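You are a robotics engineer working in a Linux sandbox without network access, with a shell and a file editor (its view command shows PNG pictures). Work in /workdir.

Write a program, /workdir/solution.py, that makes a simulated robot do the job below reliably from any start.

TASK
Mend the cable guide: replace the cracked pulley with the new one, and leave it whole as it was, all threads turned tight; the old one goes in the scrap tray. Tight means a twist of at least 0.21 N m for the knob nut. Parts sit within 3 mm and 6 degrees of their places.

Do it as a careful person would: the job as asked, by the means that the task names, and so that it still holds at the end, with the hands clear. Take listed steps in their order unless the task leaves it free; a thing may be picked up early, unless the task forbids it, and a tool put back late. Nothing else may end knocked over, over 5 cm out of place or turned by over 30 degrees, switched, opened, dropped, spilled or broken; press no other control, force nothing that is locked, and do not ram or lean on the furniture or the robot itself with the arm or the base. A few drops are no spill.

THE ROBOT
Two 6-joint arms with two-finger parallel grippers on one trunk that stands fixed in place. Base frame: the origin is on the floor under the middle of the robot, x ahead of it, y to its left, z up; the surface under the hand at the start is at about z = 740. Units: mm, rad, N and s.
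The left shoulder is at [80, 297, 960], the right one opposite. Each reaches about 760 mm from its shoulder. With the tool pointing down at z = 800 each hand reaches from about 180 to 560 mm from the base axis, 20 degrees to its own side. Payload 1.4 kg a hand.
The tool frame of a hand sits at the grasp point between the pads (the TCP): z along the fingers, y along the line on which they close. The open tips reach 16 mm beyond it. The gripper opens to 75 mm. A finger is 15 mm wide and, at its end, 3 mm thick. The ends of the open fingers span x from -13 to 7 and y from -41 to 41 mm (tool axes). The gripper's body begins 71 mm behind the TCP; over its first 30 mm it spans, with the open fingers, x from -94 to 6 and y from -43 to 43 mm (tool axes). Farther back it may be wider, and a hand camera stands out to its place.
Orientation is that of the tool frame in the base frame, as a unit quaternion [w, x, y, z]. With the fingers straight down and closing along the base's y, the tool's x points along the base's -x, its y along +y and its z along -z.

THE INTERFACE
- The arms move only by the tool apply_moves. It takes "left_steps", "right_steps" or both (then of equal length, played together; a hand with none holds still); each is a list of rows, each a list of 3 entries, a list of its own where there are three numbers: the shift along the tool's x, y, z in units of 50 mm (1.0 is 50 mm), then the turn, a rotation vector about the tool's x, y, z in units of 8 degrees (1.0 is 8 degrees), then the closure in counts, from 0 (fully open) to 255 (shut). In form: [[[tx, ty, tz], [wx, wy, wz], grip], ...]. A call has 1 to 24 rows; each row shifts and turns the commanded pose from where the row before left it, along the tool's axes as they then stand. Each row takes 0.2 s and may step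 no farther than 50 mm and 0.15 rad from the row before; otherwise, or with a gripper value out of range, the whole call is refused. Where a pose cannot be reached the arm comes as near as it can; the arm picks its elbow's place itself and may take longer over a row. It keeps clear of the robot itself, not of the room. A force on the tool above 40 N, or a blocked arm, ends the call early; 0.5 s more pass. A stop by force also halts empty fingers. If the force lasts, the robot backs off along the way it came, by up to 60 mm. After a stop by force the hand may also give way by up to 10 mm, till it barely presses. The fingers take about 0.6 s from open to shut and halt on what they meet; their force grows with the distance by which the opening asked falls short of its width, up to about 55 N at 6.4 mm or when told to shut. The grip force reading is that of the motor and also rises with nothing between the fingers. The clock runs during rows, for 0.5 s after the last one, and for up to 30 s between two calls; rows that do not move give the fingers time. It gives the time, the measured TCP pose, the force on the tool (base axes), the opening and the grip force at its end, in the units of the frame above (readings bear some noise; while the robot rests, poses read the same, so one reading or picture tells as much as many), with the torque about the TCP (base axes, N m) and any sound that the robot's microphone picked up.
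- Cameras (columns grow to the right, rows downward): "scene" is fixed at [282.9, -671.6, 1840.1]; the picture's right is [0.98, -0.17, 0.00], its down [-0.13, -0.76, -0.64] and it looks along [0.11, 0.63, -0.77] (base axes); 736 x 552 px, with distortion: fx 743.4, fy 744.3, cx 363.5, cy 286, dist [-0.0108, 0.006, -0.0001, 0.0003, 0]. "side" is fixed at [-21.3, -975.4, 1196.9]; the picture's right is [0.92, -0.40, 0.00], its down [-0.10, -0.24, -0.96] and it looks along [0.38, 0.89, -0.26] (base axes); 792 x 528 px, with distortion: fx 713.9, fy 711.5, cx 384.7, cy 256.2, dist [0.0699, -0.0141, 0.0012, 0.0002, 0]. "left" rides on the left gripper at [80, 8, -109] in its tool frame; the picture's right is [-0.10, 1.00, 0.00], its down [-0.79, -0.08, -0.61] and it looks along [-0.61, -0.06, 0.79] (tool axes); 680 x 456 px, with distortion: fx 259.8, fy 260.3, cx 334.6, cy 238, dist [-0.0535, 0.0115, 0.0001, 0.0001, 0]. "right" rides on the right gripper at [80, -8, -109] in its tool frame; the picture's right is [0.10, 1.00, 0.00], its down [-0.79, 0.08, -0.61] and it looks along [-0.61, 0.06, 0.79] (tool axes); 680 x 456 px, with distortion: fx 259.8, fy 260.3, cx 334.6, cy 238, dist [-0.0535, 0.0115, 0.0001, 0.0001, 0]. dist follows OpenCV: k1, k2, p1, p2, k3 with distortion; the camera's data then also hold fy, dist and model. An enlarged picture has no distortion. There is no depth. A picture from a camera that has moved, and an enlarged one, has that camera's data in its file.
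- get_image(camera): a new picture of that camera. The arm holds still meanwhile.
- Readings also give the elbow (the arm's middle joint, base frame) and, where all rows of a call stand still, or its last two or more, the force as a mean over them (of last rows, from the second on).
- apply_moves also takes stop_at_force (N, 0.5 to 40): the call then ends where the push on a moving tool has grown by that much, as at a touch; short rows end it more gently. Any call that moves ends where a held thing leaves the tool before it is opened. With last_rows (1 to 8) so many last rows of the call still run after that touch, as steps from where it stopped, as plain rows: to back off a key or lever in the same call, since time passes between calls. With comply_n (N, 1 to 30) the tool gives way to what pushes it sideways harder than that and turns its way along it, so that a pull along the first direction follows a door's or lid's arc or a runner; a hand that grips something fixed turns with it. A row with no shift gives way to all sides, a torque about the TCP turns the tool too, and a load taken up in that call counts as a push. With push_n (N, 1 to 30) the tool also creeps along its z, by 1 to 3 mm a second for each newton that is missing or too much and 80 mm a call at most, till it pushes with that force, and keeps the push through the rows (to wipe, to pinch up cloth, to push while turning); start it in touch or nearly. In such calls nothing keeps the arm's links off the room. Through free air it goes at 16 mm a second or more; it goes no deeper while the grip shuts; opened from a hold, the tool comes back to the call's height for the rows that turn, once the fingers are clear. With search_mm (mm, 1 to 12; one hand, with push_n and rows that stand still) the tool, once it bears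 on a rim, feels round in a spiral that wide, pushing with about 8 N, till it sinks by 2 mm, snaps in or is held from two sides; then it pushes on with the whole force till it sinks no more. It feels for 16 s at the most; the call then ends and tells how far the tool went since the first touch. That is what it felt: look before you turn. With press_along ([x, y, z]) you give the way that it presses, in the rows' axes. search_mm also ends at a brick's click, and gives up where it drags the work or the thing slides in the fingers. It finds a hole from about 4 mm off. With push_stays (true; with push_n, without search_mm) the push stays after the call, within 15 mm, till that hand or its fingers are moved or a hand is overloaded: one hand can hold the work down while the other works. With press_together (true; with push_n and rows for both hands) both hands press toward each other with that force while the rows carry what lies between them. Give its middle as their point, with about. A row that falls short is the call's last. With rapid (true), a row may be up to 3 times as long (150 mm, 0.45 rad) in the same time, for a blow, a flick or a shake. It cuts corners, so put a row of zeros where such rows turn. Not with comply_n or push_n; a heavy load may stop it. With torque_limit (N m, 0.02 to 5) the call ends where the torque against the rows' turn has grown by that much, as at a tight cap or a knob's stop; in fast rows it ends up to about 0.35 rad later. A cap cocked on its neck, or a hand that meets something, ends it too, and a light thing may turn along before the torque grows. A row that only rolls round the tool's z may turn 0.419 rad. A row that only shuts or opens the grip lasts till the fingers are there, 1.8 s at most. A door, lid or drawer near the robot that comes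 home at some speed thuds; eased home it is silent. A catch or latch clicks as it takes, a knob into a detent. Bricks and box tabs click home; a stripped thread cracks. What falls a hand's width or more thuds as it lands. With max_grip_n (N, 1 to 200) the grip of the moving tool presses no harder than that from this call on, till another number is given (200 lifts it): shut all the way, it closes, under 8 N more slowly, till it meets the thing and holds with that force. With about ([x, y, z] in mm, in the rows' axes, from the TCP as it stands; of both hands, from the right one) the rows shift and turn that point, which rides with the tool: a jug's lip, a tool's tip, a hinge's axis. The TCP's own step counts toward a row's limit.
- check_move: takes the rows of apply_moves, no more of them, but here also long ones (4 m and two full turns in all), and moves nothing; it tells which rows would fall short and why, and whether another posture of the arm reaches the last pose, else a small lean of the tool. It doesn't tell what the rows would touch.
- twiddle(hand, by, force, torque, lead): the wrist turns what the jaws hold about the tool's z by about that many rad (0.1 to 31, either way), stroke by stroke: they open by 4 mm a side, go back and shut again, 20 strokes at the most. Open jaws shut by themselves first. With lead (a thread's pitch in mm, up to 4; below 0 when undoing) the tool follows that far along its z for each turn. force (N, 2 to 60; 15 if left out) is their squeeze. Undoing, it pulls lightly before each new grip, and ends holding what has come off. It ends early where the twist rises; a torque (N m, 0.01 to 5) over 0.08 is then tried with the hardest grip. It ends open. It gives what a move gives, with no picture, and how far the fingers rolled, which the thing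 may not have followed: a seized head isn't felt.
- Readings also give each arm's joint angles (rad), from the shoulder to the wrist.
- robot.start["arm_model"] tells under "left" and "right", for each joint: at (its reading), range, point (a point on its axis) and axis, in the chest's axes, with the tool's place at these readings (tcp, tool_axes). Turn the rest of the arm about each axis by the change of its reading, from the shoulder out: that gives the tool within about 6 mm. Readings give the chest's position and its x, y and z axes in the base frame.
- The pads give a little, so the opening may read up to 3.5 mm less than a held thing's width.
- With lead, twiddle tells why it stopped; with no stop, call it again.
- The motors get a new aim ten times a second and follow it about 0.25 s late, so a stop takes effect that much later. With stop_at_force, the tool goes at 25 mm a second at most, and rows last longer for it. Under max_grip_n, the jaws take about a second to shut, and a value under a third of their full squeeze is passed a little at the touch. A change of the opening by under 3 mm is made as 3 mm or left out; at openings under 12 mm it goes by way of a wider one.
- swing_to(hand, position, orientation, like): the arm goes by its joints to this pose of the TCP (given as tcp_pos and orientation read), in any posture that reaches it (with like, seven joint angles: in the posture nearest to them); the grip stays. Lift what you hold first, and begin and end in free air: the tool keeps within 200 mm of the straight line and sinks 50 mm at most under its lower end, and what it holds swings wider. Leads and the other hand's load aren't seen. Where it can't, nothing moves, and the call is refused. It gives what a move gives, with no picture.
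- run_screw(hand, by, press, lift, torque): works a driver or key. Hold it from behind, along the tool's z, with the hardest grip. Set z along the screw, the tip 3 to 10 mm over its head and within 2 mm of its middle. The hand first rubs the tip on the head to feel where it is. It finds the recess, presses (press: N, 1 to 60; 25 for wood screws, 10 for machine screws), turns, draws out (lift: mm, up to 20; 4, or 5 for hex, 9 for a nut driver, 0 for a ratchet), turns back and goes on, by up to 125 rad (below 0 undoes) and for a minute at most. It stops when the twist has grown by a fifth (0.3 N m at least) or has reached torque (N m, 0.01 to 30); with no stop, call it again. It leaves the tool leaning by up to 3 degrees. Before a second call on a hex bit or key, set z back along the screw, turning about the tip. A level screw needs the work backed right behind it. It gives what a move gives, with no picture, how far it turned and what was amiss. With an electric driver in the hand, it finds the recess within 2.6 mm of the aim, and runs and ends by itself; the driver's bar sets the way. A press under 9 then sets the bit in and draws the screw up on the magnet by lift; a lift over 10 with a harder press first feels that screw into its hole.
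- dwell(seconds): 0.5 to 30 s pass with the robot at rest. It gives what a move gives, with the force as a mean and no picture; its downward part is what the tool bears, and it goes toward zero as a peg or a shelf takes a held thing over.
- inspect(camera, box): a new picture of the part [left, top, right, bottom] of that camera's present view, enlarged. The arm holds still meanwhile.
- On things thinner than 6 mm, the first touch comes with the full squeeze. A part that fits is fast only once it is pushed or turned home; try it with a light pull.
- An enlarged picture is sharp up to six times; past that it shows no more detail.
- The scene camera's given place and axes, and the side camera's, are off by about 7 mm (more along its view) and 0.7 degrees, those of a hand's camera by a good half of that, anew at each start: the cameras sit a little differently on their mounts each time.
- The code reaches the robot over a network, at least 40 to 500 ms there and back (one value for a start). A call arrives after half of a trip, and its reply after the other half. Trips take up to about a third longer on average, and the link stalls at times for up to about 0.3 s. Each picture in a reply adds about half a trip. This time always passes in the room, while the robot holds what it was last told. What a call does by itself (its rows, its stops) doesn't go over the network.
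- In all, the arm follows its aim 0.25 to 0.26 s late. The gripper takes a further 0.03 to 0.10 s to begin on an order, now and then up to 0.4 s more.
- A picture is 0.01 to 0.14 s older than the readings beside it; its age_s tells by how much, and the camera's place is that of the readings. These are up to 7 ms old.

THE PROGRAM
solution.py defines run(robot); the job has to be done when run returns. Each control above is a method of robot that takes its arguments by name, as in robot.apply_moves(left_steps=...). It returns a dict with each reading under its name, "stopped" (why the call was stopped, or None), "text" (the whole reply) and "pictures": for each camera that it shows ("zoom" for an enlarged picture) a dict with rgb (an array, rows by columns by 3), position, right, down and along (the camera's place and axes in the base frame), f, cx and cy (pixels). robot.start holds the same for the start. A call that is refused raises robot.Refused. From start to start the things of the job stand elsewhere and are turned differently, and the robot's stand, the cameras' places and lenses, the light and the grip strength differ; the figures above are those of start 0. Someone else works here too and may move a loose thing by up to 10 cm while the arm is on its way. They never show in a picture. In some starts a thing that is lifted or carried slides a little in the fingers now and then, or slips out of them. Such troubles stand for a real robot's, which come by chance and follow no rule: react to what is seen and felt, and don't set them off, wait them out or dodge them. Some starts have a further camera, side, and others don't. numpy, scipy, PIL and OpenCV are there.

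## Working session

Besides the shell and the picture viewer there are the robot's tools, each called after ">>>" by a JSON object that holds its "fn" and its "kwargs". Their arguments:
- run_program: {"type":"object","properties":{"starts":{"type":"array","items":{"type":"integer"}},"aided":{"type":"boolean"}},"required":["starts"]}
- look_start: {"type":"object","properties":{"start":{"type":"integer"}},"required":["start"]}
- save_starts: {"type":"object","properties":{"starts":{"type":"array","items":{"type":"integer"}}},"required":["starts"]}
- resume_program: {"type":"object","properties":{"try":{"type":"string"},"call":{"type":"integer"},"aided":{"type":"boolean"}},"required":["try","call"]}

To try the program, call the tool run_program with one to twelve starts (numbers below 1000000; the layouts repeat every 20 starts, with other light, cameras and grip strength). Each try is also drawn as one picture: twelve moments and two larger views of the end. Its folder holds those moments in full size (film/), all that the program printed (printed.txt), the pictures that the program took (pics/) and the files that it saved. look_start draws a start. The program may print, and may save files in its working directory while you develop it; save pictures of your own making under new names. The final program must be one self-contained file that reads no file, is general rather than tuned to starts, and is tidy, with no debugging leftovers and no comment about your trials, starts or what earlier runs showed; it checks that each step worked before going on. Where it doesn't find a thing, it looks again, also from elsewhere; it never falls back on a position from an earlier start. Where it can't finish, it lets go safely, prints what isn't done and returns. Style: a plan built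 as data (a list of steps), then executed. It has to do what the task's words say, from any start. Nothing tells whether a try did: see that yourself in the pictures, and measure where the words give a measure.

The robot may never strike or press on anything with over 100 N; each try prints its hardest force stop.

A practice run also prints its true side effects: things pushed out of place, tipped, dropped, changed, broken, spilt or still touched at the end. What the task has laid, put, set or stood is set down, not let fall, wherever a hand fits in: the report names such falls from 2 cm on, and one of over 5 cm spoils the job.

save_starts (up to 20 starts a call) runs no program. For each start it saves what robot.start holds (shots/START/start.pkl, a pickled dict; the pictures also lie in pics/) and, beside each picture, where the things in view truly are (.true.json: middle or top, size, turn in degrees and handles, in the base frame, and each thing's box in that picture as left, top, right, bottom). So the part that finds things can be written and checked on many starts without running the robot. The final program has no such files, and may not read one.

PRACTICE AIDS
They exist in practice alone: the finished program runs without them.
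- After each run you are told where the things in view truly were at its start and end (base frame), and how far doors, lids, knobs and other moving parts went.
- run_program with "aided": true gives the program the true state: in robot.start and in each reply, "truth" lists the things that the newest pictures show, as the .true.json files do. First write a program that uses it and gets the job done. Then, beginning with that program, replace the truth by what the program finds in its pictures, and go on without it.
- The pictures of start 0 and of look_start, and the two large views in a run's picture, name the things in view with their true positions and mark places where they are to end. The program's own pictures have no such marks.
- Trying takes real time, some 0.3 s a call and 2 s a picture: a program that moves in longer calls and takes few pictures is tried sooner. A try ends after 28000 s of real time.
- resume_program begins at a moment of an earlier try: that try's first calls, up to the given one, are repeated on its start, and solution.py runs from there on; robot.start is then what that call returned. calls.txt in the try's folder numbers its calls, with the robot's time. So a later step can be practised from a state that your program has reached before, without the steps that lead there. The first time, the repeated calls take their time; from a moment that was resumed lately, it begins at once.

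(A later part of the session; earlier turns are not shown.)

```bash
cd /workdir/dev; cat cell.py
```

```text
from arm import *  # DEV

# ---------------------------------------------------------------- what is known of the bench

LEAN = 11 * DEG  # puts the wrist right over the fingertips, so that the hand can turn on the spot
TRAVEL_Z = BOARD_Z + 105  # the tool's height on its way from place to place


def hand_over(height, yaw, lean=LEAN):
    """The tool's pose with its pads on the z axis and its fingertips at a height."""
    axes = downward(yaw, lean)
    pads = axes @ (0, 0, 11)
    lowest = min((axes @ (x, 0, 16))[2] for x in (7, -4))
    return pose((-pads[0], -pads[1], height - lowest), axes)


def hand_hull(gap):
    """Points on the outside of the fingers, the gripper and its camera, in the tool's axes."""
    half = gap / 2
    levels = ((16, (-6, 7), (half, half + 4)), (0, (-18, -5, 7), (half, half + 6)),
              (-12, (-28, -10, 8), (half, half + 8)), (-26, (-43, -18, 8), (half, half + 13)),
              (-40, (-58, -25, 8), (half, half + 19)), (-71, (-94, -44, 6), (15, 45)),
              (-105, (-94, 6, 105), (15, 45)), (-140, (-94, 110), (20, 60)))
    return np.array([(x, sign * y, z) for z, xs, ys in levels for x in xs for y in ys for sign in (1, -1)], float)


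def raised(T, height):
    return shifted(T, UP * height)


def aloft(T):
    return raised(T, max(0.0, TRAVEL_Z - T[2, 3]))


def box_corners(half_x, half_y, low, high):
    return np.array([(x, y, z) for x in (-half_x, half_x) for y in (-half_y, half_y) for z in (low, high)], float)


class Part:
    """A part of the guide, with its seat and the spot where it is best put by (the guide's axes)."""

    def __init__(self, name, kind, seat, spot, colour, seated=True):
        self.name, self.kind, self.seat, self.spot = name, kind, pose(seat), np.array(spot, float)
        self.colour = colour  # brightness and blueness, as logarithms of their ratios to the wood's
        self.seated = seated
        self.pose = None  # in the base frame, while it rests somewhere
        self.grasp = None  # in the tool's axes, while it is held

    @property
    def size(self):
        return float(np.linalg.norm(self.kind.outline[0], axis=1).max())

    def yaws(self, step=6 * DEG):
        return np.arange(0, self.kind.period, step) if self.kind.period else [0.0]

    def likeness(self, view, top):
        """How well (0 to 1) the colour of a top face at this pose, against its ground, suits the part."""
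        points, normals = self.kind.outline
        face, ground = (np.median(view.sample(view.project(apply(top, np.c_[ring, ring[:, 0] * 0]))[None])[0], axis=0)
                        for ring in (points - 3 * normals, points + 18 * normals))
        red, green, blue = np.log((face + 5) / (ground + 5))
        self.seen_colour = (round(float(green), 2), round(float(blue - red), 2))  # DBG
        brightness, blueness = self.colour
        return float(np.exp(-0.5 * (((green - brightness) / 0.6) ** 2 + ((blue - red - blueness) / 0.25) ** 2)))


class Bench:
    """Where things are, how the cameras find them, and how a hand can get at them."""

    def __init__(self, robot):
        self.robot = robot
        self.arms = [Arm(robot, "left"), Arm(robot, "right")]
        self.fixed = {name: View(picture) for name, picture in robot.start["pictures"].items()
                      if name in ("scene", "side")}
        self.scene_error = np.zeros(3)
        self.guide = None
        self.tray = None
        self.parts = {part.name: part for part in (
            Part("left nut", NUT, (0, STUD_Y, 46), (10, 138), (-1.0, 0.4)),
            Part("right nut", NUT, (0, -STUD_Y, 46), (10, -138), (-1.0, 0.4)),
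            Part("cover bar", BAR, (0, 0, 38), (-100, 0), (0.3, 0.45)),
            Part("collar", COLLAR, (0, 0, 28), (-45, -135), (-0.1, -0.4)),
            Part("cracked pulley", PULLEY, (0, 0, 10), (-105, -135), (0.0, 0.1)),
            Part("new pulley", PULLEY, (0, 0, 10), (-105, 135), (0.7, 0.4), seated=False))}

    def set_guide(self, place):
        place = flat(place[0, 3], place[1, 3], BOARD_Z, yaw_of(place))
        for part in self.parts.values():
            if part.seated:
                part.pose = place @ (part.seat if part.pose is None else inv(self.guide) @ part.pose)
        self.guide = place

    def things(self, skip=None):
        """The frame and the resting parts, each as a shape and its pose."""
        return [(FRAME, self.guide)] + [(part.kind.shape, part.pose) for part in self.parts.values()
                                        if part is not skip and part.pose is not None]

    def covers(self, arm, eye, skip=None):
        """All that may hide something from a hand's camera, in the camera's axes."""
        tool = inv(arm.mount)
        held = [] if arm.load in (None, skip) else [(arm.load.kind.shape, tool @ arm.load.grasp)]
        return [(shape, inv(eye) @ place) for shape, place in self.things(skip)] + held + [(Fingers(arm.gap), tool)]

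    # ------------------------------------------------------------ seeing

    def fixed_view(self, camera, centre=None, radius=None):
        """A picture from a fixed camera, enlarged round a place if one is given."""
        if centre is None:
            return View(self.robot.get_image(camera=camera)["pictures"][camera])
        whole = self.fixed[camera]
        box = whole.box_round(apply(inv(whole.pose) @ centre, box_corners(radius, radius, 0, 20)), 2)
        return View(self.robot.inspect(camera=camera, box=box)["pictures"]["zoom"])

    def sight_guide(self):
        """Where the fixed cameras see the guide's green plate, the likeliest place first."""
        places = []
        for camera in self.fixed:
            view = self.fixed_view(camera)
            plane = inv(view.pose) @ flat(420, 0, BOARD_Z + 8)
            places += find_outline(view, plane, PLATE, 300, np.arange(-24, 25, 6) * DEG, GREEN, count=2)
        return [flat(420 + x, y, BOARD_Z, yaw) for score, x, y, yaw in sorted(places, reverse=True) if score > 0.25]

    def scene_view(self, centre, radius):
        """An enlarged scene picture, with the camera's pose put right by where it sees the guide."""
        view = self.fixed_view("scene", centre, radius)
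        return view, shifted(view.pose, self.scene_error)

    def true_scene_camera(self):
        view = self.fixed_view("scene", self.guide, 140)
        places = find_outline(view, inv(view.pose) @ self.guide @ pose(UP * 8), PLATE, 45, kind=GREEN, count=1)
        if places and places[0][0] > 0.25:
            self.scene_error = -self.guide[:3, :3] @ (*places[0][1:3], 0)

    def sight_tray(self, arm=None):
        """Finds the scrap tray by its red rim, with the scene camera or near by with a hand's."""
        if arm:
            centre, radius, covers = self.tray, 120, self.covers(arm, arm.eye)
            view, eye = arm.picture(apply(centre, box_corners(150, 150, 0, 30))), arm.eye
        else:
            centre, radius, covers = self.guide @ pose((0, -200, 0)), 300, []
            view, eye = self.scene_view(centre, radius)
        rim = flat(*centre[:2, 3], BOARD_Z + 30, yaw_of(centre))
        places = find_outline(view, inv(eye) @ rim, TRAY_RIM, radius, np.arange(-90, 90, 6) * DEG, RED, covers, 1)
        note('  tray', places)  # DBG
        if not places or places[0][0] < 0.2:
            return False
        _, x, y, yaw = places[0]
        self.tray = rim @ flat(x, y, -30, yaw)
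        record('tray', view, TRAY, Fit(inv(eye) @ self.tray, places[0][0], 0, None), covers)  # DBG
        return True

    def sight(self, part):
        """Where the scene camera sees something like a loose part, the likeliest place first."""
        kind, found = part.kind, []
        for y in (-300, 0, 300):
            top = self.guide @ flat(-20, y, kind.height - 4)
            view, eye = self.scene_view(top, 220)
            covers = [(shape, inv(eye) @ place) for shape, place in self.obstacles(part)]
            for score, x, y, yaw in find_outline(view, inv(eye) @ top, kind.outline, 230, part.yaws(), others=covers, count=8):
                place = top @ flat(x, y, 0, yaw)
                found.append((score * part.likeness(view, inv(eye) @ place), raised(place, -kind.height)))
        found.sort(key=lambda pair: -pair[0])
        note('  sight', part.name, [(round(s, 2), p[:2, 3].round()) for s, p in found[:4]])  # DBG
        return [place for score, place in found if score > 0.08]

    def find_mount(self, arm):
        """Finds how the camera really sits on the hand, from the fingers in its picture."""
        view = arm.picture(apply(arm.pose, [(7, y, z) for y in (-55, 55) for z in (16, -40)]), 4)
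        starts = np.random.default_rng(0).normal(size=(12, 3)) * 2.5
        fit = max((best_fit(view, Fingers(arm.gap), inv(arm.nominal_mount) @ pose(start), [4, 4, 4, .007, .007, .007])
                   for start in starts), key=merit)
        record('fingers', view, Fingers(arm.gap), fit, [])  # DBG
        if fit.score < 0.55:
            raise Trouble(f"the {arm.side} camera does not show its fingers clearly")
        arm.mount = inv(fit.pose)

    def see_frame(self, arm, radius=0.0):
        """The frame's fit in a new picture, searched for within a radius if need be; or None."""
        eye = arm.eye
        if len(visible_edges(arm.camera, FRAME, inv(eye) @ self.guide, self.covers(arm, eye)[1:])[0]) < 110:
            return None
        view = arm.picture(apply(self.guide, box_corners(50 + radius, 92 + radius, 0, 40)), 8)
        guess = inv(arm.eye) @ self.guide

        def fit_at(T, spread):
            return best_fit(view, FRAME, T, spread, self.covers(arm, self.guide @ inv(T))[1:], tries=18, middle=20)

        fits = [fit_at(guess, [4, 4, 4, .02, .02, .02])]
        if radius or fits[0].score < 0.68:
            yaws = np.arange(-10, 11, 2) * DEG if radius else [0.0]
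            places = find_outline(view, guess @ pose(UP * 8), PLATE, radius + 15, yaws, GREEN,
                                  self.covers(arm, arm.eye)[-1:], count=2)
            fits += [fit_at(guess @ flat(x, y, 0, yaw), [10, 10, 10, .06, .06, .06]) for _, x, y, yaw in places]
        fit = max(fits, key=merit)
        record('frame', view, FRAME, fit, self.covers(arm, self.guide @ inv(fit.pose))[1:])  # DBG
        return fit if fit.score > 0.58 and fit.count > 100 else None

    def look(self, arm):
        """Puts the arm's model right by the frame; tells whether the frame could be seen."""
        fit = self.see_frame(arm)
        if fit:
            arm.correct(self.guide, fit)
        return fit is not None

    def locate(self, arm, part, radius=14.0, level=True):
        """Looks for a loose part near its last place; tells whether it is there."""
        kind, reach = part.kind, part.size + radius
        top = flat(*part.pose[:2, 3], part.pose[2, 3] + kind.height, yaw_of(part.pose))
        view = arm.picture(apply(top, box_corners(reach, reach, -kind.height, 0)), 4)
        eye = arm.eye
        covers = self.covers(arm, eye, part)
        spread = [8, 8, *((1.5, .01, .01) if level else (10, .25, .25)), 0.3 if kind.period else 0.01]
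        places = find_outline(view, inv(eye) @ top, kind.outline, radius, part.yaws(), others=covers)
        fits = [best_fit(view, kind.shape, inv(eye) @ top @ flat(x, y, -kind.height, yaw), spread, covers,
                         middle=kind.height) for _, x, y, yaw in places]
        if not fits:
            return False
        fit = max(fits, key=merit)
        record(part.name, view, kind.shape, fit, covers)  # DBG
        note('  locate', part.name, '%.2f %d' % fit[1:3], (eye @ fit.pose)[:3, 3].round(1), 'tilt %.1f' % (tilt_of(eye @ fit.pose) / DEG), 'like %.2f' % part.likeness(view, fit.pose @ pose(UP * kind.height)), part.seen_colour)  # DBG
        if fit.score < 0.4 or fit.count < 40:
            return False
        part.pose = eye @ fit.pose
        return True

    def gauge(self, arm, part, heights):
        """Finds a part on its peg, at one of some heights over its seat; gives that height, or None."""
        kind, seat = part.kind, self.guide @ part.seat
        halves = np.abs(kind.outline[0]).max(0) + 2
        view = arm.picture(apply(seat, box_corners(*halves, min(heights), max(heights) + kind.height)), 4)
        eye = arm.eye
        covers = self.covers(arm, eye, part)
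        yaws = part.yaws(18 * DEG) if kind is NUT else [0.0]
        spread = [0.5, 0.5, 3, .02, .02, 0.3 if kind is NUT else 0.01]
        fit = max((best_fit(view, kind.shape, inv(eye) @ seat @ flat(0, 0, height, yaw), spread, covers, tries=2,
                            middle=kind.height) for height in heights for yaw in yaws), key=merit)
        found = inv(seat) @ eye @ fit.pose
        record(part.name, view, kind.shape, fit, covers)  # DBG
        note('  gauge', part.name, '%.2f %d' % fit[1:3], found[:3, 3].round(1), 'tilt %.1f yaw %.0f' % (tilt_of(found) / DEG, yaw_of(found) / DEG))  # DBG
        if fit.score < 0.3 or fit.count < 25 or norm(found[:2, 3]) > 2.5:
            return None
        part.pose = seat @ flat(0, 0, found[2, 3], yaw_of(found))
        return found[2, 3]

    def see_load(self, arm):
        """Measures how the held part sits between the fingers."""
        part, kind = arm.load, arm.load.kind
        halves = np.abs(kind.outline[0]).max(0) + 3
        view = arm.picture(apply(arm.pose @ part.grasp, box_corners(*halves, -2, kind.height + 2)), 4)
        covers = self.covers(arm, arm.eye, part)[-1:]
        guess = inv(arm.mount) @ part.grasp
        spread = [1.5, 1.5, 0.8, .015, .015, 0.3 if kind is NUT else 0.02]
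        fit = max((best_fit(view, kind.shape, guess @ flat(0, 0, 0, yaw), spread, covers, tries=9, middle=kind.height)
                   for yaw in (part.yaws(18 * DEG) if kind is NUT else [0.0])), key=merit)
        record('held ' + part.name, view, kind.shape, fit, covers)  # DBG
        change = gap_between(arm.pose @ part.grasp, arm.eye @ fit.pose)  # DBG
        note('  load', part.name, '%.2f %d' % fit[1:3], (arm.mount @ fit.pose)[:3, 3].round(1), change[:3].round(1), (change[3:] / DEG).round(1), arm.gap)  # DBG
        if fit.score < 0.3:
            return False
        part.grasp = arm.mount @ fit.pose
        return True

    # ------------------------------------------------------------ planning

    def obstacles(self, skip, tray=True):
        things = self.things(skip) + [(FIXTURES, self.guide), (SHOULDERS, pose())]
        return things + [(TRAY, self.tray)] * (tray and self.tray is not None)

    def choose(self, arm, hands, part, tray=True):
        """Of some tool poses, the one that the arm reaches with most room for the hand."""
        hull = hand_hull(part.kind.width + 18)
        obstacles = [(shape, inv(place)) for shape, place in self.obstacles(part, tray)]
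        now, ranked = arm.pose, []
        for hand in hands:
            roll = abs(wrap(heading_of(hand) - arm.bearing(hand[:3, 3])))
            if roll > 2.0:
                continue
            room = np.min([shape.distance(apply(back @ hand, hull)) for shape, back in obstacles], axis=0)
            way = gap_between(now, hand)
            change = 25 * norm(way[3:]) if norm(way[:2]) < 20 else 0
            if room.min() > 0:
                ranked.append((4 * roll + change + (np.maximum(9 - room, 0) ** 2).sum() / 4, hand))
        for _, hand in sorted(ranked, key=lambda pair: pair[0]):
            if arm.room(hand) > 0.1 and arm.room(aloft(hand)) > 0.06:
                return hand
        return None

    def grasp_for(self, arm, part, place=None):
        """A pose in which the arm can take the part, or None."""
        place = part.pose if place is None else place
        yaws = (90, -90) if part.kind is BAR else range(0, 360, 10)
        tip = part.kind.tip + (2.5 if place[2, 3] < BOARD_Z - 3 or tilt_of(place) > 3 * DEG else 0)
        for lean in (LEAN, 20 * DEG, 32 * DEG):
            hand = self.choose(arm, [place @ hand_over(tip, yaw * DEG, lean) for yaw in yaws], part)
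            if hand is not None:
                return hand
        return None

    def release_for(self, arm, place, tray=True):
        """A pose in which the arm's load stands at a place, or None."""
        part = arm.load
        yaws = (0, 180) if part.kind is BAR else range(0, 360, 10)
        return self.choose(arm, [place @ flat(0, 0, 0, yaw * DEG) @ inv(part.grasp) for yaw in yaws], part, tray)

    def free_spots(self, part):
        """Places on the bare board round the guide with room for a part, the nearest to its spot first."""
        outline = np.c_[part.kind.outline[0], np.zeros(len(part.kind.outline[0]))]
        cells = [(x, y) for x in range(-130, 71, 10) for y in range(-165, 166, 15)]
        for cell in sorted(cells, key=lambda cell: norm(cell - part.spot)):
            place = self.guide @ flat(*cell, 0)
            if all(shape.distance(apply(inv(at) @ place, outline), BOARD_Z + 1 - at[2, 3]).min() > 22
                   for shape, at in self.obstacles(part)):
                yield place

    def nearest_arm(self, place):
        return min(self.arms, key=lambda arm: arm.distance(place[:3, 3]))

    def other(self, arm):
        return self.arms[1 - self.arms.index(arm)]
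```

```bash
cd /workdir/dev; cat job.py devmain.py; cat mk.sh build.py cfg.json
```

```text
from cell import *  # DEV

# ---------------------------------------------------------------- the job

PITCH = 1.25  # the studs' thread, mm a turn
THREAD = 7.5  # how far a nut runs on it
CARRY_N = 40
TURN_N = 25


class Missing(Trouble):
    """A part is not where it was thought to be."""

    def __init__(self, part):
        super().__init__(f"the {part.name} is not where it was")
        self.part = part


class Job(Bench):
    """The steps that the plan is made of."""

    # ------------------------------------------------------------ moving

    def move(self, arm, *targets, **options):
        stopped = arm.glide(*targets, **options)
        if arm.load and arm.gap < arm.load.kind.width - 8:
            part = self.drop_load(arm)
            raise Missing(part)
        if stopped:
            raise Trouble(f"the {arm.side} arm was stopped: {stopped}")

    def drop_load(self, arm):
        """Takes note that the hand's load now rests below it."""
        part, arm.load = arm.load, None
        place = arm.pose @ part.grasp
        part.pose, part.grasp = flat(*place[:2, 3], BOARD_Z, yaw_of(place)), None
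        return part

    def travel(self, arm, target):
        """Goes to a pose, over the top of everything unless it is close by."""
        way = gap_between(arm.pose, target)
        if norm(way[:2]) < 12 and norm(way[3:]) < 15 * DEG:
            return self.move(arm, target, speed=50)
        start, end = aloft(arm.pose), aloft(target)
        self.move(arm, start, *arm.sweep(start, end), target, speed=130)

    def rest(self, arm):
        if not arm.resting:
            self.travel(arm, pose((250, 340 if arm.side == "left" else -340, 1000), downward(0, LEAN)))
            arm.resting = True

    def engage(self, arm):
        """Clears the way for an arm and makes sure that it knows where it is."""
        self.rest(self.other(arm))
        arm.resting = False
        if not arm.calibrated:
            self.calibrate(arm)

    def vantage(self, arm, place, height, aside=0.0):
        """Takes the hand to where its camera looks down on a place."""
        bearing = arm.bearing(place[:3, 3])
        for back in range(20, 300, 25):
            hand = flat(*place[:2, 3], BOARD_Z, bearing + aside) @ pose((-back, 0, 0)) @ hand_over(height, 0)
            if arm.room(hand) > 0.15:
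                return self.travel(arm, hand)
        raise Trouble(f"the {arm.side} arm cannot look at {np.round(place[:2, 3])}")

    def calibrate(self, arm):
        """Finds the camera's mount, then the guide, and fits the arm's model to it from a few sides."""
        first = not any(each.calibrated for each in self.arms)
        self.vantage(arm, self.guide, 150)
        self.find_mount(arm)
        fit = self.see_frame(arm, 45)
        if fit is None:
            raise Trouble(f"the {arm.side} camera does not find the guide")
        if first:
            self.set_guide(arm.eye @ fit.pose)
        arm.correct(self.guide, fit)
        for aside in (0.7, -0.7):
            self.vantage(arm, self.guide, 110, aside)
            self.look(arm)
        arm.calibrated = True

    # ------------------------------------------------------------ handling

    def search(self, part):
        """Finds a loose part anywhere: by the scene camera first, then close up with a hand's."""
        for arm in self.arms:
            self.rest(arm)
        last, part.pose = part.pose, None
        for place in self.sight(part)[:4]:
            arm = self.nearest_arm(place)
            self.engage(arm)
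            self.vantage(arm, place, 90)
            part.pose = place
            if self.locate(arm, part, 35, level=False):
                return
        part.pose = last
        raise Trouble(f"the {part.name} cannot be found")

    def pick(self, arm, part):
        """Takes a part from where it rests and lifts it clear."""
        kind = part.kind
        self.engage(arm)
        arm.grip(kind.width + 18)
        for height in (50, kind.height + 4):
            self.travel(arm, raised(self.needed(self.grasp_for(arm, part), arm, part), height))
            self.look(arm)
            if not part.seated:
                flat_on_board = abs(part.pose[2, 3] - BOARD_Z) < 2 and tilt_of(part.pose) < 2 * DEG
                if not self.locate(arm, part, level=flat_on_board):
                    raise Missing(part)
        hand = self.needed(self.grasp_for(arm, part), arm, part)
        self.move(arm, raised(hand, kind.height + 2), speed=40)
        self.move(arm, hand, speed=20)
        arm.settle(hand, 1.0, 0.8, tries=3)
        note('  at grasp', gap_between(arm.pose, hand)[:3].round(1))  # DBG
        self.close_on(arm, part)
        self.lift(arm)

    def needed(self, hand, arm, part):
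        if hand is None:
            raise Trouble(f"the {arm.side} hand cannot get at the {part.name}")
        return hand

    def close_on(self, arm, part):
        arm.grip(0, max_grip_n=CARRY_N)
        if not -5 < arm.gap - part.kind.width < 3:
            arm.grip(part.kind.width + 18)
            raise Trouble(f"the fingers did not close on the {part.name}")
        self.take_load(arm, part)

    def take_load(self, arm, part):
        part.grasp = inv(arm.pose) @ part.pose
        part.grasp[1, 3] = 0
        arm.load, part.pose = part, None

    def lift(self, arm):
        part = arm.load
        foot = (arm.pose @ part.grasp)[2, 3] - BOARD_Z
        rise = part.kind.peg - foot + 10 if part.seated else 25
        self.move(arm, raised(arm.pose, rise), speed=20, learn=False)
        part.seated = False
        self.check_load(arm)

    def check_load(self, arm):
        if not self.see_load(arm):
            raise Trouble(f"the {arm.load.name} is not seen in the fingers")

    def put(self, arm, place, tray=True):
        """Sets the load down at a place and draws the hand back."""
        part = arm.load
        self.travel(arm, raised(self.needed(self.release_for(arm, place, tray), arm, part), 40))
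        self.look(arm)
        self.check_load(arm)
        hand = self.needed(self.release_for(arm, place, tray), arm, part)
        self.move(arm, raised(hand, 7), speed=50)
        self.move(arm, raised(hand, -1.5), speed=15, learn=False)
        note('  set down', gap_between(arm.pose, hand)[:3].round(1))  # DBG
        self.let_go(arm)
        self.move(arm, raised(arm.pose, 45), speed=60)
        part.pose[2, 3] = place[2, 3]
        if not self.locate(arm, part):
            raise Missing(part)

    def let_go(self, arm):
        part = self.drop_load(arm)
        arm.grip(part.kind.width + 16)

    def put_by(self, arm, taker):
        """Sets the load down on the board, where the taker can get it again."""
        part = arm.load
        for place in self.free_spots(part):
            if self.release_for(arm, place) is not None and self.grasp_for(taker, part, place) is not None:
                return self.put(arm, place)
        raise Trouble(f"there is no room to set the {part.name} down")

    def take(self, arm, part):
        """Gets a part into a hand, by way of the other hand if it is out of reach."""
        if arm.load is part:
            return
        other = self.other(arm)
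        if other.load is part or self.grasp_for(arm, part) is None:
            if other.load is not part:
                self.pick(other, part)
            self.put_by(other, arm)
        self.pick(arm, part)

    def fitter(self, part):
        """The arm that works at a part's seat."""
        return self.nearest_arm(self.guide @ part.seat)

    # ------------------------------------------------------------ nuts

    def stroke_ends(self, arm, nut):
        """The headings between which the hand can turn a nut."""
        seat = self.guide @ nut.seat
        bearing = arm.bearing(seat[:3, 3])
        ends = []
        for way in (-1, 1):
            reach = 0
            while reach < 100 and arm.room(self.over_nut(nut, 8, bearing + way * (reach + 10) * DEG)) > 0.12:
                reach += 10
            ends.append(bearing + way * reach * DEG)
        if ends[1] - ends[0] < 50 * DEG:
            raise Trouble(f"the {arm.side} hand has no room to turn the {nut.name}")
        return ends

    def over_nut(self, nut, rise, heading):
        return pose((self.guide @ nut.seat)[:3, 3]) @ hand_over(NUT.tip + rise, heading)

    def turn(self, arm, nut, rises, headings, spin=1.6, **options):
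        """Turns the hand about a nut's stud, from one rise and heading to another."""
        count = int(abs(headings[1] - headings[0]) / 0.3) + 1
        path = [self.over_nut(nut, *at) for at in zip(*(np.linspace(*ends, count + 1)[1:] for ends in (rises, headings)))]
        return arm.glide(*path, spin=spin, rapid=spin > 0.7, **options)

    def reach_nut(self, arm, nut, heading):
        """Brings the open fingers down round a nut on its stud; gives the nut's rise."""
        self.engage(arm)
        arm.grip(50)
        self.travel(arm, self.over_nut(nut, 40, heading))
        self.look(arm)
        rise = self.gauge(arm, nut, (0, THREAD / 2, THREAD))
        if rise is None:
            raise Trouble(f"the {nut.name} is not seen on its stud")
        self.move(arm, self.over_nut(nut, rise, heading), speed=40)
        self.look(arm)
        return rise

    def unscrew(self, name):
        """Turns a nut off its thread and lifts it from the stud."""
        nut = self.parts[name]
        if not nut.seated:
            return
        arm = self.fitter(nut)
        first, last = self.stroke_ends(arm, nut)
        lead = PITCH * (last - first) / (2 * math.pi)
        run = self.reach_nut(arm, nut, first)
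        for stroke in range(int(2 * THREAD / lead) + 2):
            rise, risen = min(run, THREAD), min(run + lead, THREAD + 0.5)
            arm.settle(self.over_nut(nut, rise, first), 1.5, 1.5, 2 * DEG, tries=2)
            arm.grip(0, max_grip_n=200 if stroke == 0 else TURN_N)
            if self.turn(arm, nut, (rise, risen), (first, last), learn=False):
                raise Trouble(f"the {name} does not turn freely")
            run += lead
            note('  stroke', stroke, 'run %.1f' % run, arm.gap, arm.torque, truth_of(arm, nut, self.guide))  # DBG
            if stroke == 8 and name == 'left nut': self.comes_off(arm, nut, risen)  # DBG
            if run > THREAD + 0.6 and self.comes_off(arm, nut, risen):
                return self.lift(arm)
            arm.grip(50)
            self.turn(arm, nut, (risen, risen), (last, first))
            if stroke % 3 == 2:
                self.look(arm)
                seen = self.gauge(arm, nut, (risen,))
                if seen is not None and seen < THREAD - 1:
                    run = seen
        raise Trouble(f"the {name} does not come off")

    def comes_off(self, arm, nut, rise):
        """Pulls lightly on a nut; keeps hold of it if it slides up its stud."""
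        seat, start = self.guide @ nut.seat, arm.pose
        nut.pose = raised(seat, rise)
        self.close_on(arm, nut)
        self.move(arm, raised(start, 5), speed=10, learn=False)
        note('  pull', gap_between(arm.pose, raised(start, 5))[:3].round(1), arm.force, truth_of(arm, nut, self.guide))  # DBG
        if self.look(arm) and self.see_load(arm) and (arm.pose @ nut.grasp)[2, 3] - seat[2, 3] > THREAD + 2:
            return True
        self.move(arm, raised(arm.pose, start[2, 3] - arm.pose[2, 3]), speed=10, learn=False)
        arm.load, nut.grasp, nut.pose = None, None, raised(seat, rise)
        return False

    # ------------------------------------------------------------ steps

    def survey(self):
        """Finds the guide, the tray and the new pulley."""
        for arm in self.arms:
            self.rest(arm)
        for place in self.sight_guide():
            self.set_guide(place)
            try:
                self.engage(self.nearest_arm(place))
                break
            except Trouble:
                continue
        else:
            raise Trouble("the guide cannot be found")
        for arm in self.arms:
            self.rest(arm)
        self.true_scene_camera()
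        if not self.sight_tray():
            raise Trouble("the scrap tray cannot be found")
        self.search(self.parts["new pulley"])

    def set_aside(self, name):
        """Takes a part off the guide and sets it down beside it."""
        part = self.parts[name]
        arm = self.fitter(part)
        if part.seated or arm.load is part:
            self.take(arm, part)
            self.put_by(arm, arm)

    def scrap(self, name):
        """Lays a part in the scrap tray."""
        part = self.parts[name]
        arm = self.nearest_arm(self.tray)
        self.take(arm, part)
        for _ in range(2):
            self.travel(arm, aloft(self.needed(self.release_for(arm, raised(self.tray, 4), False), arm, part)))
            if not self.sight_tray(arm):
                raise Trouble("the scrap tray is not seen")
        self.put(arm, raised(self.tray, 4), False)

    def fetch(self, name):
        """Brings a part to the guide's side, where it lies flat and can be taken exactly."""
        part = self.parts[name]
        arm = self.nearest_arm(part.pose)
        self.take(arm, part)
        self.put_by(arm, self.fitter(part))

    def mount(self, name):
        """Slides a part onto its peg."""
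        part = self.parts[name]
        arm, seat = self.fitter(part), self.guide @ part.seat
        self.take(arm, part)
        entry = part.kind.peg - part.seat[2, 3]
        bottom = THREAD if part.kind is NUT else 0.0
        hand = self.needed(self.release_for(arm, raised(seat, bottom)), arm, part)
        self.travel(arm, raised(hand, entry - bottom + 16))
        seat = seat @ flat(0, 0, 0, yaw_of(inv(seat) @ hand @ part.grasp) if part.kind is not BAR else
                           math.pi * round(yaw_of(inv(seat) @ hand @ part.grasp) / math.pi))

        def holding(height):
            return raised(seat, height) @ inv(part.grasp)

        def height():
            return (arm.pose @ part.grasp)[2, 3] - seat[2, 3]

        self.look(arm)
        self.check_load(arm)
        self.move(arm, holding(entry + 3), speed=15)
        angle = (0.45 if part.kind is BAR else 0.9) * DEG
        for k in range(5):
            self.look(arm)
            if k == 0:
                self.check_load(arm)
            miss = gap_between(arm.pose @ part.grasp, raised(seat, entry + 3))
            note('  align', miss[:3].round(1), (miss[3:] / DEG).round(1))  # DBG
            if norm(miss[:2]) < 0.55 and norm(miss[3:]) < 1.3 * angle:
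                break
            arm.settle(holding(entry + 3), 0.35, 1.5, angle, part.grasp[:3, 3])
        for level in (entry, entry - 3, entry - 6):
            self.move(arm, holding(level), speed=8, learn=False)
            note('  down', level, gap_between(arm.pose, holding(level))[:3].round(1), arm.force)  # DBG
        if height() > entry - 3:
            arm.picture()  # DBG
            self.move(arm, holding(entry + 10), speed=20)
            raise Trouble(f"the {name} does not go onto its peg")
        self.move(arm, holding(bottom - 1), speed=12, learn=False)
        note('  down', bottom, gap_between(arm.pose, holding(bottom))[:3].round(1), arm.force)  # DBG
        self.let_go(arm)
        part.seated, part.pose = True, raised(seat, bottom)
        self.move(arm, raised(arm.pose, 30), speed=40)
        self.look(arm)
        seen = self.gauge(arm, part, (bottom,))
        if seen is None or abs(seen - bottom) > 2:
            raise Trouble(f"the {name} is not on its seat")

    def tighten(self, name):
        nut = self.parts[name]
        arm = self.fitter(nut)
        last, first = self.stroke_ends(arm, nut)
        lead = PITCH * (first - last) / (2 * math.pi)
        rise = self.reach_nut(arm, nut, first)
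        for stroke in range(14):
            arm.settle(self.over_nut(nut, rise, first), 1.5, 1.5, 2 * DEG, tries=2)
            arm.grip(0, max_grip_n=12)
            sunk = max(rise - lead, 0)
            st = self.turn(arm, nut, (rise, sunk - 0.5), (first, last), learn=False)
            note('  stroke', stroke, st, arm.gap, arm.torque, arm.reply[arm.side + '_grasp_force'], (gap_between(arm.pose, self.over_nut(nut, sunk, last))[3:] / DEG).round(1), truth_of(arm, nut, self.guide))  # DBG
            rise = sunk
            arm.grip(50)
            self.turn(arm, nut, (rise, rise), (last, first))
            if stroke % 3 == 2:
                self.look(arm)
                seen = self.gauge(arm, nut, (rise,))
                rise = rise if seen is None else seen
        self.move(arm, raised(arm.pose, 40), speed=40)

    def withdraw(self):
        for arm in self.arms:
            self.rest(arm)


PLAN = [
    ("survey",),
    ("unscrew", "left nut"),
    ("set_aside", "left nut"),
    ("unscrew", "right nut"),
    ("set_aside", "right nut"),
    ("set_aside", "cover bar"),
    ("set_aside", "collar"),
    ("scrap", "cracked pulley"),
    ("fetch", "new pulley"),
    ("mount", "new pulley"),
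    ("mount", "collar"),
    ("mount", "cover bar"),
    ("mount", "left nut"),
    ("tighten", "left nut"),
    ("mount", "right nut"),
    ("tighten", "right nut"),
    ("withdraw",),
]
import pickle,time,os,json,traceback
np.set_printoptions(precision=2,suppress=True,linewidth=200)
class Proxy:
    def __init__(s,r): s.r=r; s.start=r.start; s.Refused=r.Refused; s.n=0; s.last=r.start
    def __getattr__(s,n):
        def f(**k):
            s.n+=1; o=getattr(s.r,n)(**k); s.last=o
            if o.get('stopped'): note('  !!',n,o['stopped'])
            for l in o.get('text','').splitlines():
                if any(w in l.lower() for w in('sound','thud','crack ','cracks','click','heard')): note('  ##',l[:200])
            return o
        return f
PROXY=None; RECORDS=[]; LOG=None
def note(*a):
    if LOG: print('%4d %4.0f'%(PROXY.n,PROXY.last.get('time_s',0)),*a,file=LOG,flush=True)
def shape_name(sh):
    if isinstance(sh,Fingers): return sh.gap
    for k,v in dict(FRAME=FRAME,TRAY=TRAY,FIXTURES=FIXTURES,SHOULDERS=SHOULDERS,NUT=NUT.shape,BAR=BAR.shape,COLLAR=COLLAR.shape,PULLEY=PULLEY.shape).items():
        if v is sh: return k
def record(tag,view,shape,fit,covers):
    if LOG:
        with open('records.pkl','ab') as f: pickle.dump(dict(n=PROXY.n,tag=tag,shape=shape_name(shape),pose=fit.pose,score=fit.score,count=fit.count,covers=[(shape_name(s),T) for s,T in covers],view=view.pose,truth=PROXY.last.get('truth')),f)
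def truth_of(arm,part,G):
    T=PROXY.last.get('truth') or []
    c=(G@part.seat)[:3,3]; key='nut' if 'nut' in part.name else part.name
    L=[t for t in T if key in t['name'] and 'centre' in t]
    if not L: return ''
    t=min(L,key=lambda t:norm(np.array(t['centre'])-c)); f=[t for t in T if 'frame' in t['name']]
    return '%s %s %s'%(t['centre'],t['yaw'],t['tilt'])+(' F %s %s'%(f[0]['centre'],f[0]['tilt']) if f else '')
class Pk(pickle.Pickler):
    def persistent_id(s,o):
        if o is PROXY: return ('proxy',)
        if isinstance(o,type) and globals().get(o.__name__) is o and o.__name__ in('Job','Arm','Chain','View','Part'): return ('g',o.__name__)
        for k in('NUT','BAR','COLLAR','PULLEY'):
            if o is globals()[k]: return ('g',k)
class Up(pickle.Unpickler):
    def persistent_load(s,p): return PROXY if p[0]=='proxy' else globals()[p[1]]
def run(robot):
    global PROXY,LOG
    PROXY=Proxy(robot); LOG=open('log.txt','w'); t0=time.time()
    cfg=json.load(open('/workdir/dev/cfg.json'))
    if robot.start['time_s']>1:
        job,first,PROXY.n=Up(open(cfg['state'],'rb')).load()
        if cfg.get('exec'): exec(open(cfg['exec']).read(),globals(),dict(job=job))
    else: job,first=Job(PROXY),0
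    try:
        for i in range(first,min(len(PLAN),cfg.get('stop',99))):
            Pk(open('state%02d.pkl'%i,'wb')).dump((job,i,PROXY.n))
            note('STEP',i,*PLAN[i],'wall %.0f'%(time.time()-t0))
            if hasattr(job,'attempt'): job.attempt(PLAN[i])
            else: getattr(job,PLAN[i][0])(*PLAN[i][1:])
        Pk(open('state%02d.pkl'%(i+1),'wb')).dump((job,i+1,PROXY.n)); note('END')
    except Exception as e:
        note(traceback.format_exc()); print('FAILED',PLAN[i],repr(e))
    print('wall %.0f'%(time.time()-t0))
cd /workdir && python3 dev/build.py geom vision shapes arm cell job devmain && python3 -c "import solution"
import sys,re
args=sys.argv[1:]; final='--final' in args; args=[a for a in args if a!='--final']
out=''
for f in args:
    t=open(f'/workdir/dev/{f}.py').read()
    t=''.join(l for l in t.splitlines(True) if '# DEV' not in l and not(final and '# DBG' in l))
    out+=t.strip('\n')+'\n\n\n'
open('/workdir/solution.py','w').write(out.rstrip('\n')+'\n')
{}
```

```bash
cd /workdir/runs; ls; grep -v stroke 012_start15/log.txt | tail -120; ls 012_start15
```

```text
002_start0
003_start0
003_start5
004_start4
005_start0
006_start4
007_start4
008_start14
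008_start4
008_start6
008_start9
009_start4
009_start9
010_start4
010_start9
011_start0
011_start12
011_start4
011_start9
012_start0
012_start1
012_start12
012_start15
012_start4
012_start9
  11    0   look 0.82 306 [ 2.8 -1.2 -0.8] [-0.1 -0.1 -0.1] [0.4 0.3 0.2]
  14    0   tray [(0.9440391063690186, np.float64(48.32791804617287), np.float64(-81.12186243464731), np.float64(0.0))]
  17    0   sight new pulley [(0.94, array([572., 271.])), (0.64, array([571., 266.])), (0.48, array([570., 260.])), (0.47, array([569., 253.]))]
  20    0   look 0.83 327 [-0.4  8.9 -0.4] [-0.8 -0.1  0.5] [0.6 0.5 0.4]
  22    0   look 0.75 302 [ 1.2  3.5 -0.5] [-0.2 -0.3  0.2] [0.5 0.4 0.3]
  24    0   look 0.79 363 [ 3.   5.2 -0.5] [-0.3 -0.   0.2] [0.3 0.3 0.3]
  26    0   locate new pulley 0.85 166 [573.5 264.6 752.1] tilt 0.2 like 0.94 (0.64, 0.31)
  26    0 STEP 1 unscrew left nut wall 77
  30    0   look 0.77 291 [-1.1 -1.7 -0.3] [ 0.  -0.2 -0.2] [0.3 0.2 0.3]
  31    0   gauge left nut 0.66 112 [0.2 0.2 0.5] tilt 0.4 yaw 54
  33    0   look 0.80 263 [-0.4  0.3  0.7] [ 0.  -0.3 -0.2] [0.2 0.2 0.3]
  50    0   look 0.77 259 [-0.2 -0.3  0.1] [ 0.2 -0.3 -0.1] [0.2 0.2 0.3]
  51    0   gauge left nut 0.68 112 [0.4 0.2 2.4] tilt 0.2 yaw 13
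  66    0   look 0.77 259 [ 0.6  0.  -0.1] [-0.1 -0.1 -0. ] [0.2 0.2 0.3]
  67    0   gauge left nut 0.73 112 [0.2 0.2 4.6] tilt 0.2 yaw 43
  79  193   pull [ 0.  -0.4  4.4] [-2.8  3.4  0.1] [482.0, 22.0, 814.0] -69.0 0 F [482.0, -34.0, 785.0] 0
  80    0   look 0.82 150 [ 4.1 -0.4  0.2] [ 0.3 -0.1  0.2] [0.2 0.2 0.3]
  81    0   load left nut 0.33 97 [ 3.7  0.4 20.1] [-0.7 -0.7 -0.6] [ 0.2 -0.1 -1. ] 28.0
  85    0   look 0.76 228 [ 0.3  0.5 -0.8] [-0.2  0.3 -0.1] [0.3 0.2 0.5]
  86    0   gauge left nut 0.74 112 [0.1 0.3 6.7] tilt 0.0 yaw 3
  99  240   pull [-0.7  0.3  0. ] [ 4.1 -0.9 -0.1] [482.0, 21.0, 819.0] 178.0 1 F [482.0, -35.0, 785.0] 0
 100    0   look 0.80 201 [ 0.7  1.8 -0.1] [0.2 0.4 0.2] [0.3 0.2 0.3]
 101    0   load left nut 0.75 96 [ 3.3  0.1 20.6] [-1.  -2.4 -0.1] [ 0.1 -0.4 33.6] 27.6
 103    0   load left nut 0.79 97 [ 3.3  0.1 20.5] [ 0.  -0.1  0.1] [-0.1 -0.1 -0. ] 27.6
 103    0 STEP 2 set_aside left nut wall 535
 105    0   look 0.73 321 [-0.3 -1.1  2.2] [-0.2  0.1 -0.2] [0.2 0.2 0.3]
 106    0   load left nut 0.75 97 [ 3.3  0.1 20.6] [ 0. -0. -0.] [-0.  0. -0.] 27.6
 108  256   set down [ 0.2  0.2 -1.5]
 111    0   locate left nut 0.72 111 [497.9 109.2 754. ] tilt 0.3 like 0.61 (-0.42, 0.34)
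 111    0 STEP 3 unscrew right nut wall 563
 115    0   look 0.82 253 [-4.4  1.5 -1.8] [0.4 0.2 0.4] [0.2 0.2 0.2]
 116    0   gauge right nut 0.74 94 [-0.1  0.4 -0. ] tilt 0.3 yaw 54
 118    0   look 0.83 244 [ 0.7 -0.8  0.8] [0.1 0.2 0. ] [0.2 0.2 0.2]
 137    0   look 0.74 213 [ 0.4 -3.6 -0.2] [-0.2 -0.3 -0.7] [0.2 0.2 0.3]
 138    0   gauge right nut 0.66 112 [0.4 0.4 1.7] tilt 0.4 yaw 63
 155    0   look 0.76 265 [-0.9  3.3  0.1] [-0.  -0.2  0.2] [0.2 0.2 0.2]
 156    0   gauge right nut 0.70 114 [0.1 0.3 3.9] tilt 0.6 yaw 19
 170    0   look 0.82 223 [ 0.1  0.1 -0.5] [ 0.1 -0.1  0.1] [0.2 0.2 0.2]
 171    0   gauge right nut 0.68 112 [0.3 0.3 5.6] tilt 0.3 yaw 50
 184    0   look 0.83 215 [0.2 0.1 0.1] [ 0.2 -0.1  0.1] [0.2 0.2 0.3]
 185    0   gauge right nut 0.72 112 [0.3 0.2 7.6] tilt 0.5 yaw 8
 189  463   pull [ 0.3 -0.6  3.3] [-3.6 -0.3 -3.5] [483.0, -91.0, 816.0] -149.0 0 F [482.0, -35.0, 785.0] 0
 190    0   look 0.63 294 [-1.6  1.4 -1.6] [ 0.1  0.1 -0.7] [0.3 0.2 0.4]
 191    0   load right nut 0.63 95 [ 2.7  0.  20.9] [ 1.4 -1.7  0.3] [ 0.1  0.  -5.4] 27.7
 198  482   pull [ 0.2 -0.6  3.3] [-3.7 -0.9 -4.2] [484.0, -91.0, 816.0] 56.0 1 F [482.0, -35.0, 785.0] 0
 199    0   look 0.62 296 [-0.1 -0.1 -0.1] [ 0.2 -0.1 -0.3] [0.3 0.2 0.4]
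 200    0   load right nut 0.68 97 [ 2.5  0.1 22. ] [ 0.6 -0.9 -0.3] [ 0.5 -0.4 55.3] 27.9
 207  502   pull [ 0.4 -0.5  2.3] [-3.  -0.7 -4.9] [484.0, -91.0, 817.0] -100.0 1 F [483.0, -35.0, 785.0] 0
 208    0   look 0.62 297 [ 0.1 -0.1 -0. ] [ 0.2  0.  -0.2] [0.3 0.2 0.4]
 209    0   load right nut 0.70 96 [ 2.6  0.1 22. ] [ 0.6 -0.9 -0.7] [ 0.4 -0.1 43.4] 28.1
 211    0   load right nut 0.67 96 [ 2.6  0.1 22.1] [-0.  0. -0.] [ 0.  -0.1  0.1] 28.1
 211    0 STEP 4 set_aside right nut wall 1163
 214    0   look 0.67 366 [ 0.1 -1.8  0.6] [ 0.1  0.2 -0.6] [0.3 0.2 0.3]
 215    0   load right nut 0.68 96 [ 2.8  0.2 21.9] [-0.2 -0.   0.2] [0.1 0.4 0.2] 28.1
 217  523   set down [-1.3  0.8 -1.8]
 220    0   locate right nut 0.75 112 [ 491.8 -160.8  755.4] tilt 0.2 like 0.63 (-0.42, 0.4)
 220    0 STEP 5 set_aside cover bar wall 1209
 223    0   look 0.69 384 [-2.4 -0.8  0.9] [-0.2 -0.1  0.4] [0.2 0.2 0.2]
 225    0   look 0.64 350 [ 1.1 -1.3  1.2] [-0.1 -0.1  0. ] [0.2 0.2 0.2]
 228  544   at grasp [-0.7 -0.3  0.2]
 231    0   load cover bar 0.62 218 [ 0.6  0.1 19. ] [-0.1  1.  -0.3] [ 0.1 -0.1  0.1] 32.9
 233    0   look 0.74 524 [ 0.4 -0.6  1.3] [-0.   0.1  0. ] [0.2 0.2 0.2]
 234    0   load cover bar 0.66 219 [ 0.4  0.1 19.5] [-0.   0.3 -0.4] [ 0.2 -0.2 -0. ] 32.9
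 236  559   set down [ 0.2  0.3 -0.7]
 239    0   locate cover bar 0.82 236 [384.7 -22.5 753.1] tilt 0.5 like 0.87 (0.59, 0.39)
 239    0 STEP 6 set_aside collar wall 1276
 242    0   look 0.74 550 [ 0.1 -0.3 -0.1] [ 0.1 -0.  -0.1] [0.2 0.2 0.2]
 244    0   look 0.74 465 [-1.   2.5  0.2] [-0.1 -0.1  0.3] [0.2 0.2 0.2]
 248  582   at grasp [ 0.5  0.7 -0.5]
 251    0   load collar 0.56 98 [-0.9  0.1 18.6] [1.4 0.8 0.9] [ 0.4 -0.   0. ] 20.9
 253    0   look 0.68 288 [-0.6  0.5 -3.1] [ 0.2 -0.1 -0.1] [0.4 0.3 0.5]
 254    0   load collar 0.69 96 [-0.9  0.1 18.6] [-0.  0.  0.] [-0.1 -0.1  0. ] 20.9
 256  597   set down [-0.3  0.5  0.5]
 259    0   locate collar 0.80 135 [ 428.7 -157.5  753.3] tilt 0.1 like 0.70 (0.27, -0.54)
 259    0 STEP 7 scrap cracked pulley wall 1365
 262    0   look 0.72 564 [ 0.3 -0.1  1.1] [0.1 0.1 0.1] [0.2 0.2 0.2]
 264    0   look 0.71 538 [ 0.  -0.2 -0.2] [-0.1  0.1  0. ] [0.2 0.2 0.2]
 269  621   at grasp [ 1.   0.8 -0.2]
 272    0   load cracked pulley 0.72 144 [-0.9  0.1 18.4] [0.5 1.  0.9] [ 0.3  0.  -0. ] 50.7
 274    0   tray [(0.7887855172157288, np.float64(-13.80797658462082), np.float64(0.0), np.float64(0.0))]
 276    0   tray [(0.7035036087036133, np.float64(-1.7259970730776024), np.float64(0.0), np.float64(0.0))]
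 278    0   load cracked pulley 0.72 144 [-0.8  0.1 18.3] [-0.1 -0.   0.1] [ 0.   0.1 -0. ] 50.7
 280  643   set down [-1.1 -0.6 -1.7]
 283    0   locate cracked pulley 0.80 163 [ 507.7 -311.4  760.1] tilt 0.3 like 0.19 (0.95, 0.33)
 283    0 STEP 8 fetch new pulley wall 1425
 287    0   locate new pulley 0.83 163 [579.2 265.  753.1] tilt 0.4 like 0.72 (0.28, 0.3)
 289    0   locate new pulley 0.84 163 [579.9 264.8 753.7] tilt 0.4 like 0.70 (0.25, 0.3)
 291  667   at grasp [ 0.1  0.3 -0.4]
 294    0   load new pulley 0.78 143 [ 1.1  0.  18.1] [1.1 0.  1.1] [ 0.1 -0.2 -0. ] 51.0
 296    0   look 0.71 209 [-3.8  1.1  3.5] [-0.1  0.3 -0. ] [0.6 0.5 0.6]
 297    0   load new pulley 0.65 144 [ 1.1  0.  18.1] [-0. -0.  0.] [-0.   0.1 -0. ] 51.0
 299  684   set down [-0.3  0.5 -2.2]
 302    0   locate new pulley 0.86 163 [378.8 113.2 755. ] tilt 0.3 like 0.94 (0.52, 0.35)
 302    0 STEP 9 mount new pulley wall 1474
 307    0   look 0.72 351 [ 0.6 -0.7  0.4] [ 0.1 -0.3 -0.1] [0.4 0.4 0.4]
 308    0   locate new pulley 0.85 163 [381.  114.6 753.7] tilt 0.2 like 0.95 (0.5, 0.4)
 310    0   look 0.75 277 [-0.4 -1.   0.6] [-0.3  0.   0.1] [0.5 0.4 0.4]
 311    0   locate new pulley 0.85 163 [380.7 114.6 754.2] tilt 0.3 like 0.95 (0.51, 0.41)
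 313  712   at grasp [-0.5 -0.2 -0.6]
 316    0   load new pulley 0.25 145 [ 2.4 -0.2 19.5] [ 0.1 -0.2 -0.3] [ 0.8 -1.1 -0. ] 50.5
 316    0 Traceback (most recent call last):
  File "solution.py", line 1569, in run
    else: getattr(job,PLAN[i][0])(*PLAN[i][1:])
          ~~~~~~~~~~~~~~~~~~~~~~~^^^^^^^^^^^^^^
  File "solution.py", line 1428, in mount
    self.take(arm, part)
    ~~~~~~~~~^^^^^^^^^^^
  File "solution.py", line 1290, in take
    self.pick(arm, part)
    ~~~~~~~~~^^^^^^^^^^^
  File "solution.py", line 1222, in pick
    self.lift(arm)
    ~~~~~~~~~^^^^^
  File "solution.py", line 1247, in lift
    self.check_load(arm)
    ~~~~~~~~~~~~~~~^^^^^
  File "solution.py", line 1251, in check_load
    raise Trouble(f"the {arm.load.name} is not seen in the fingers")
<run_path>.Trouble: the new pulley is not seen in the fingers

calls.txt
film
film.png
log.txt
pics
printed.txt
records.pkl
solution.py
state00.pkl
state01.pkl
state02.pkl
state03.pkl
state04.pkl
state05.pkl
state06.pkl
state07.pkl
state08.pkl
state09.pkl
```

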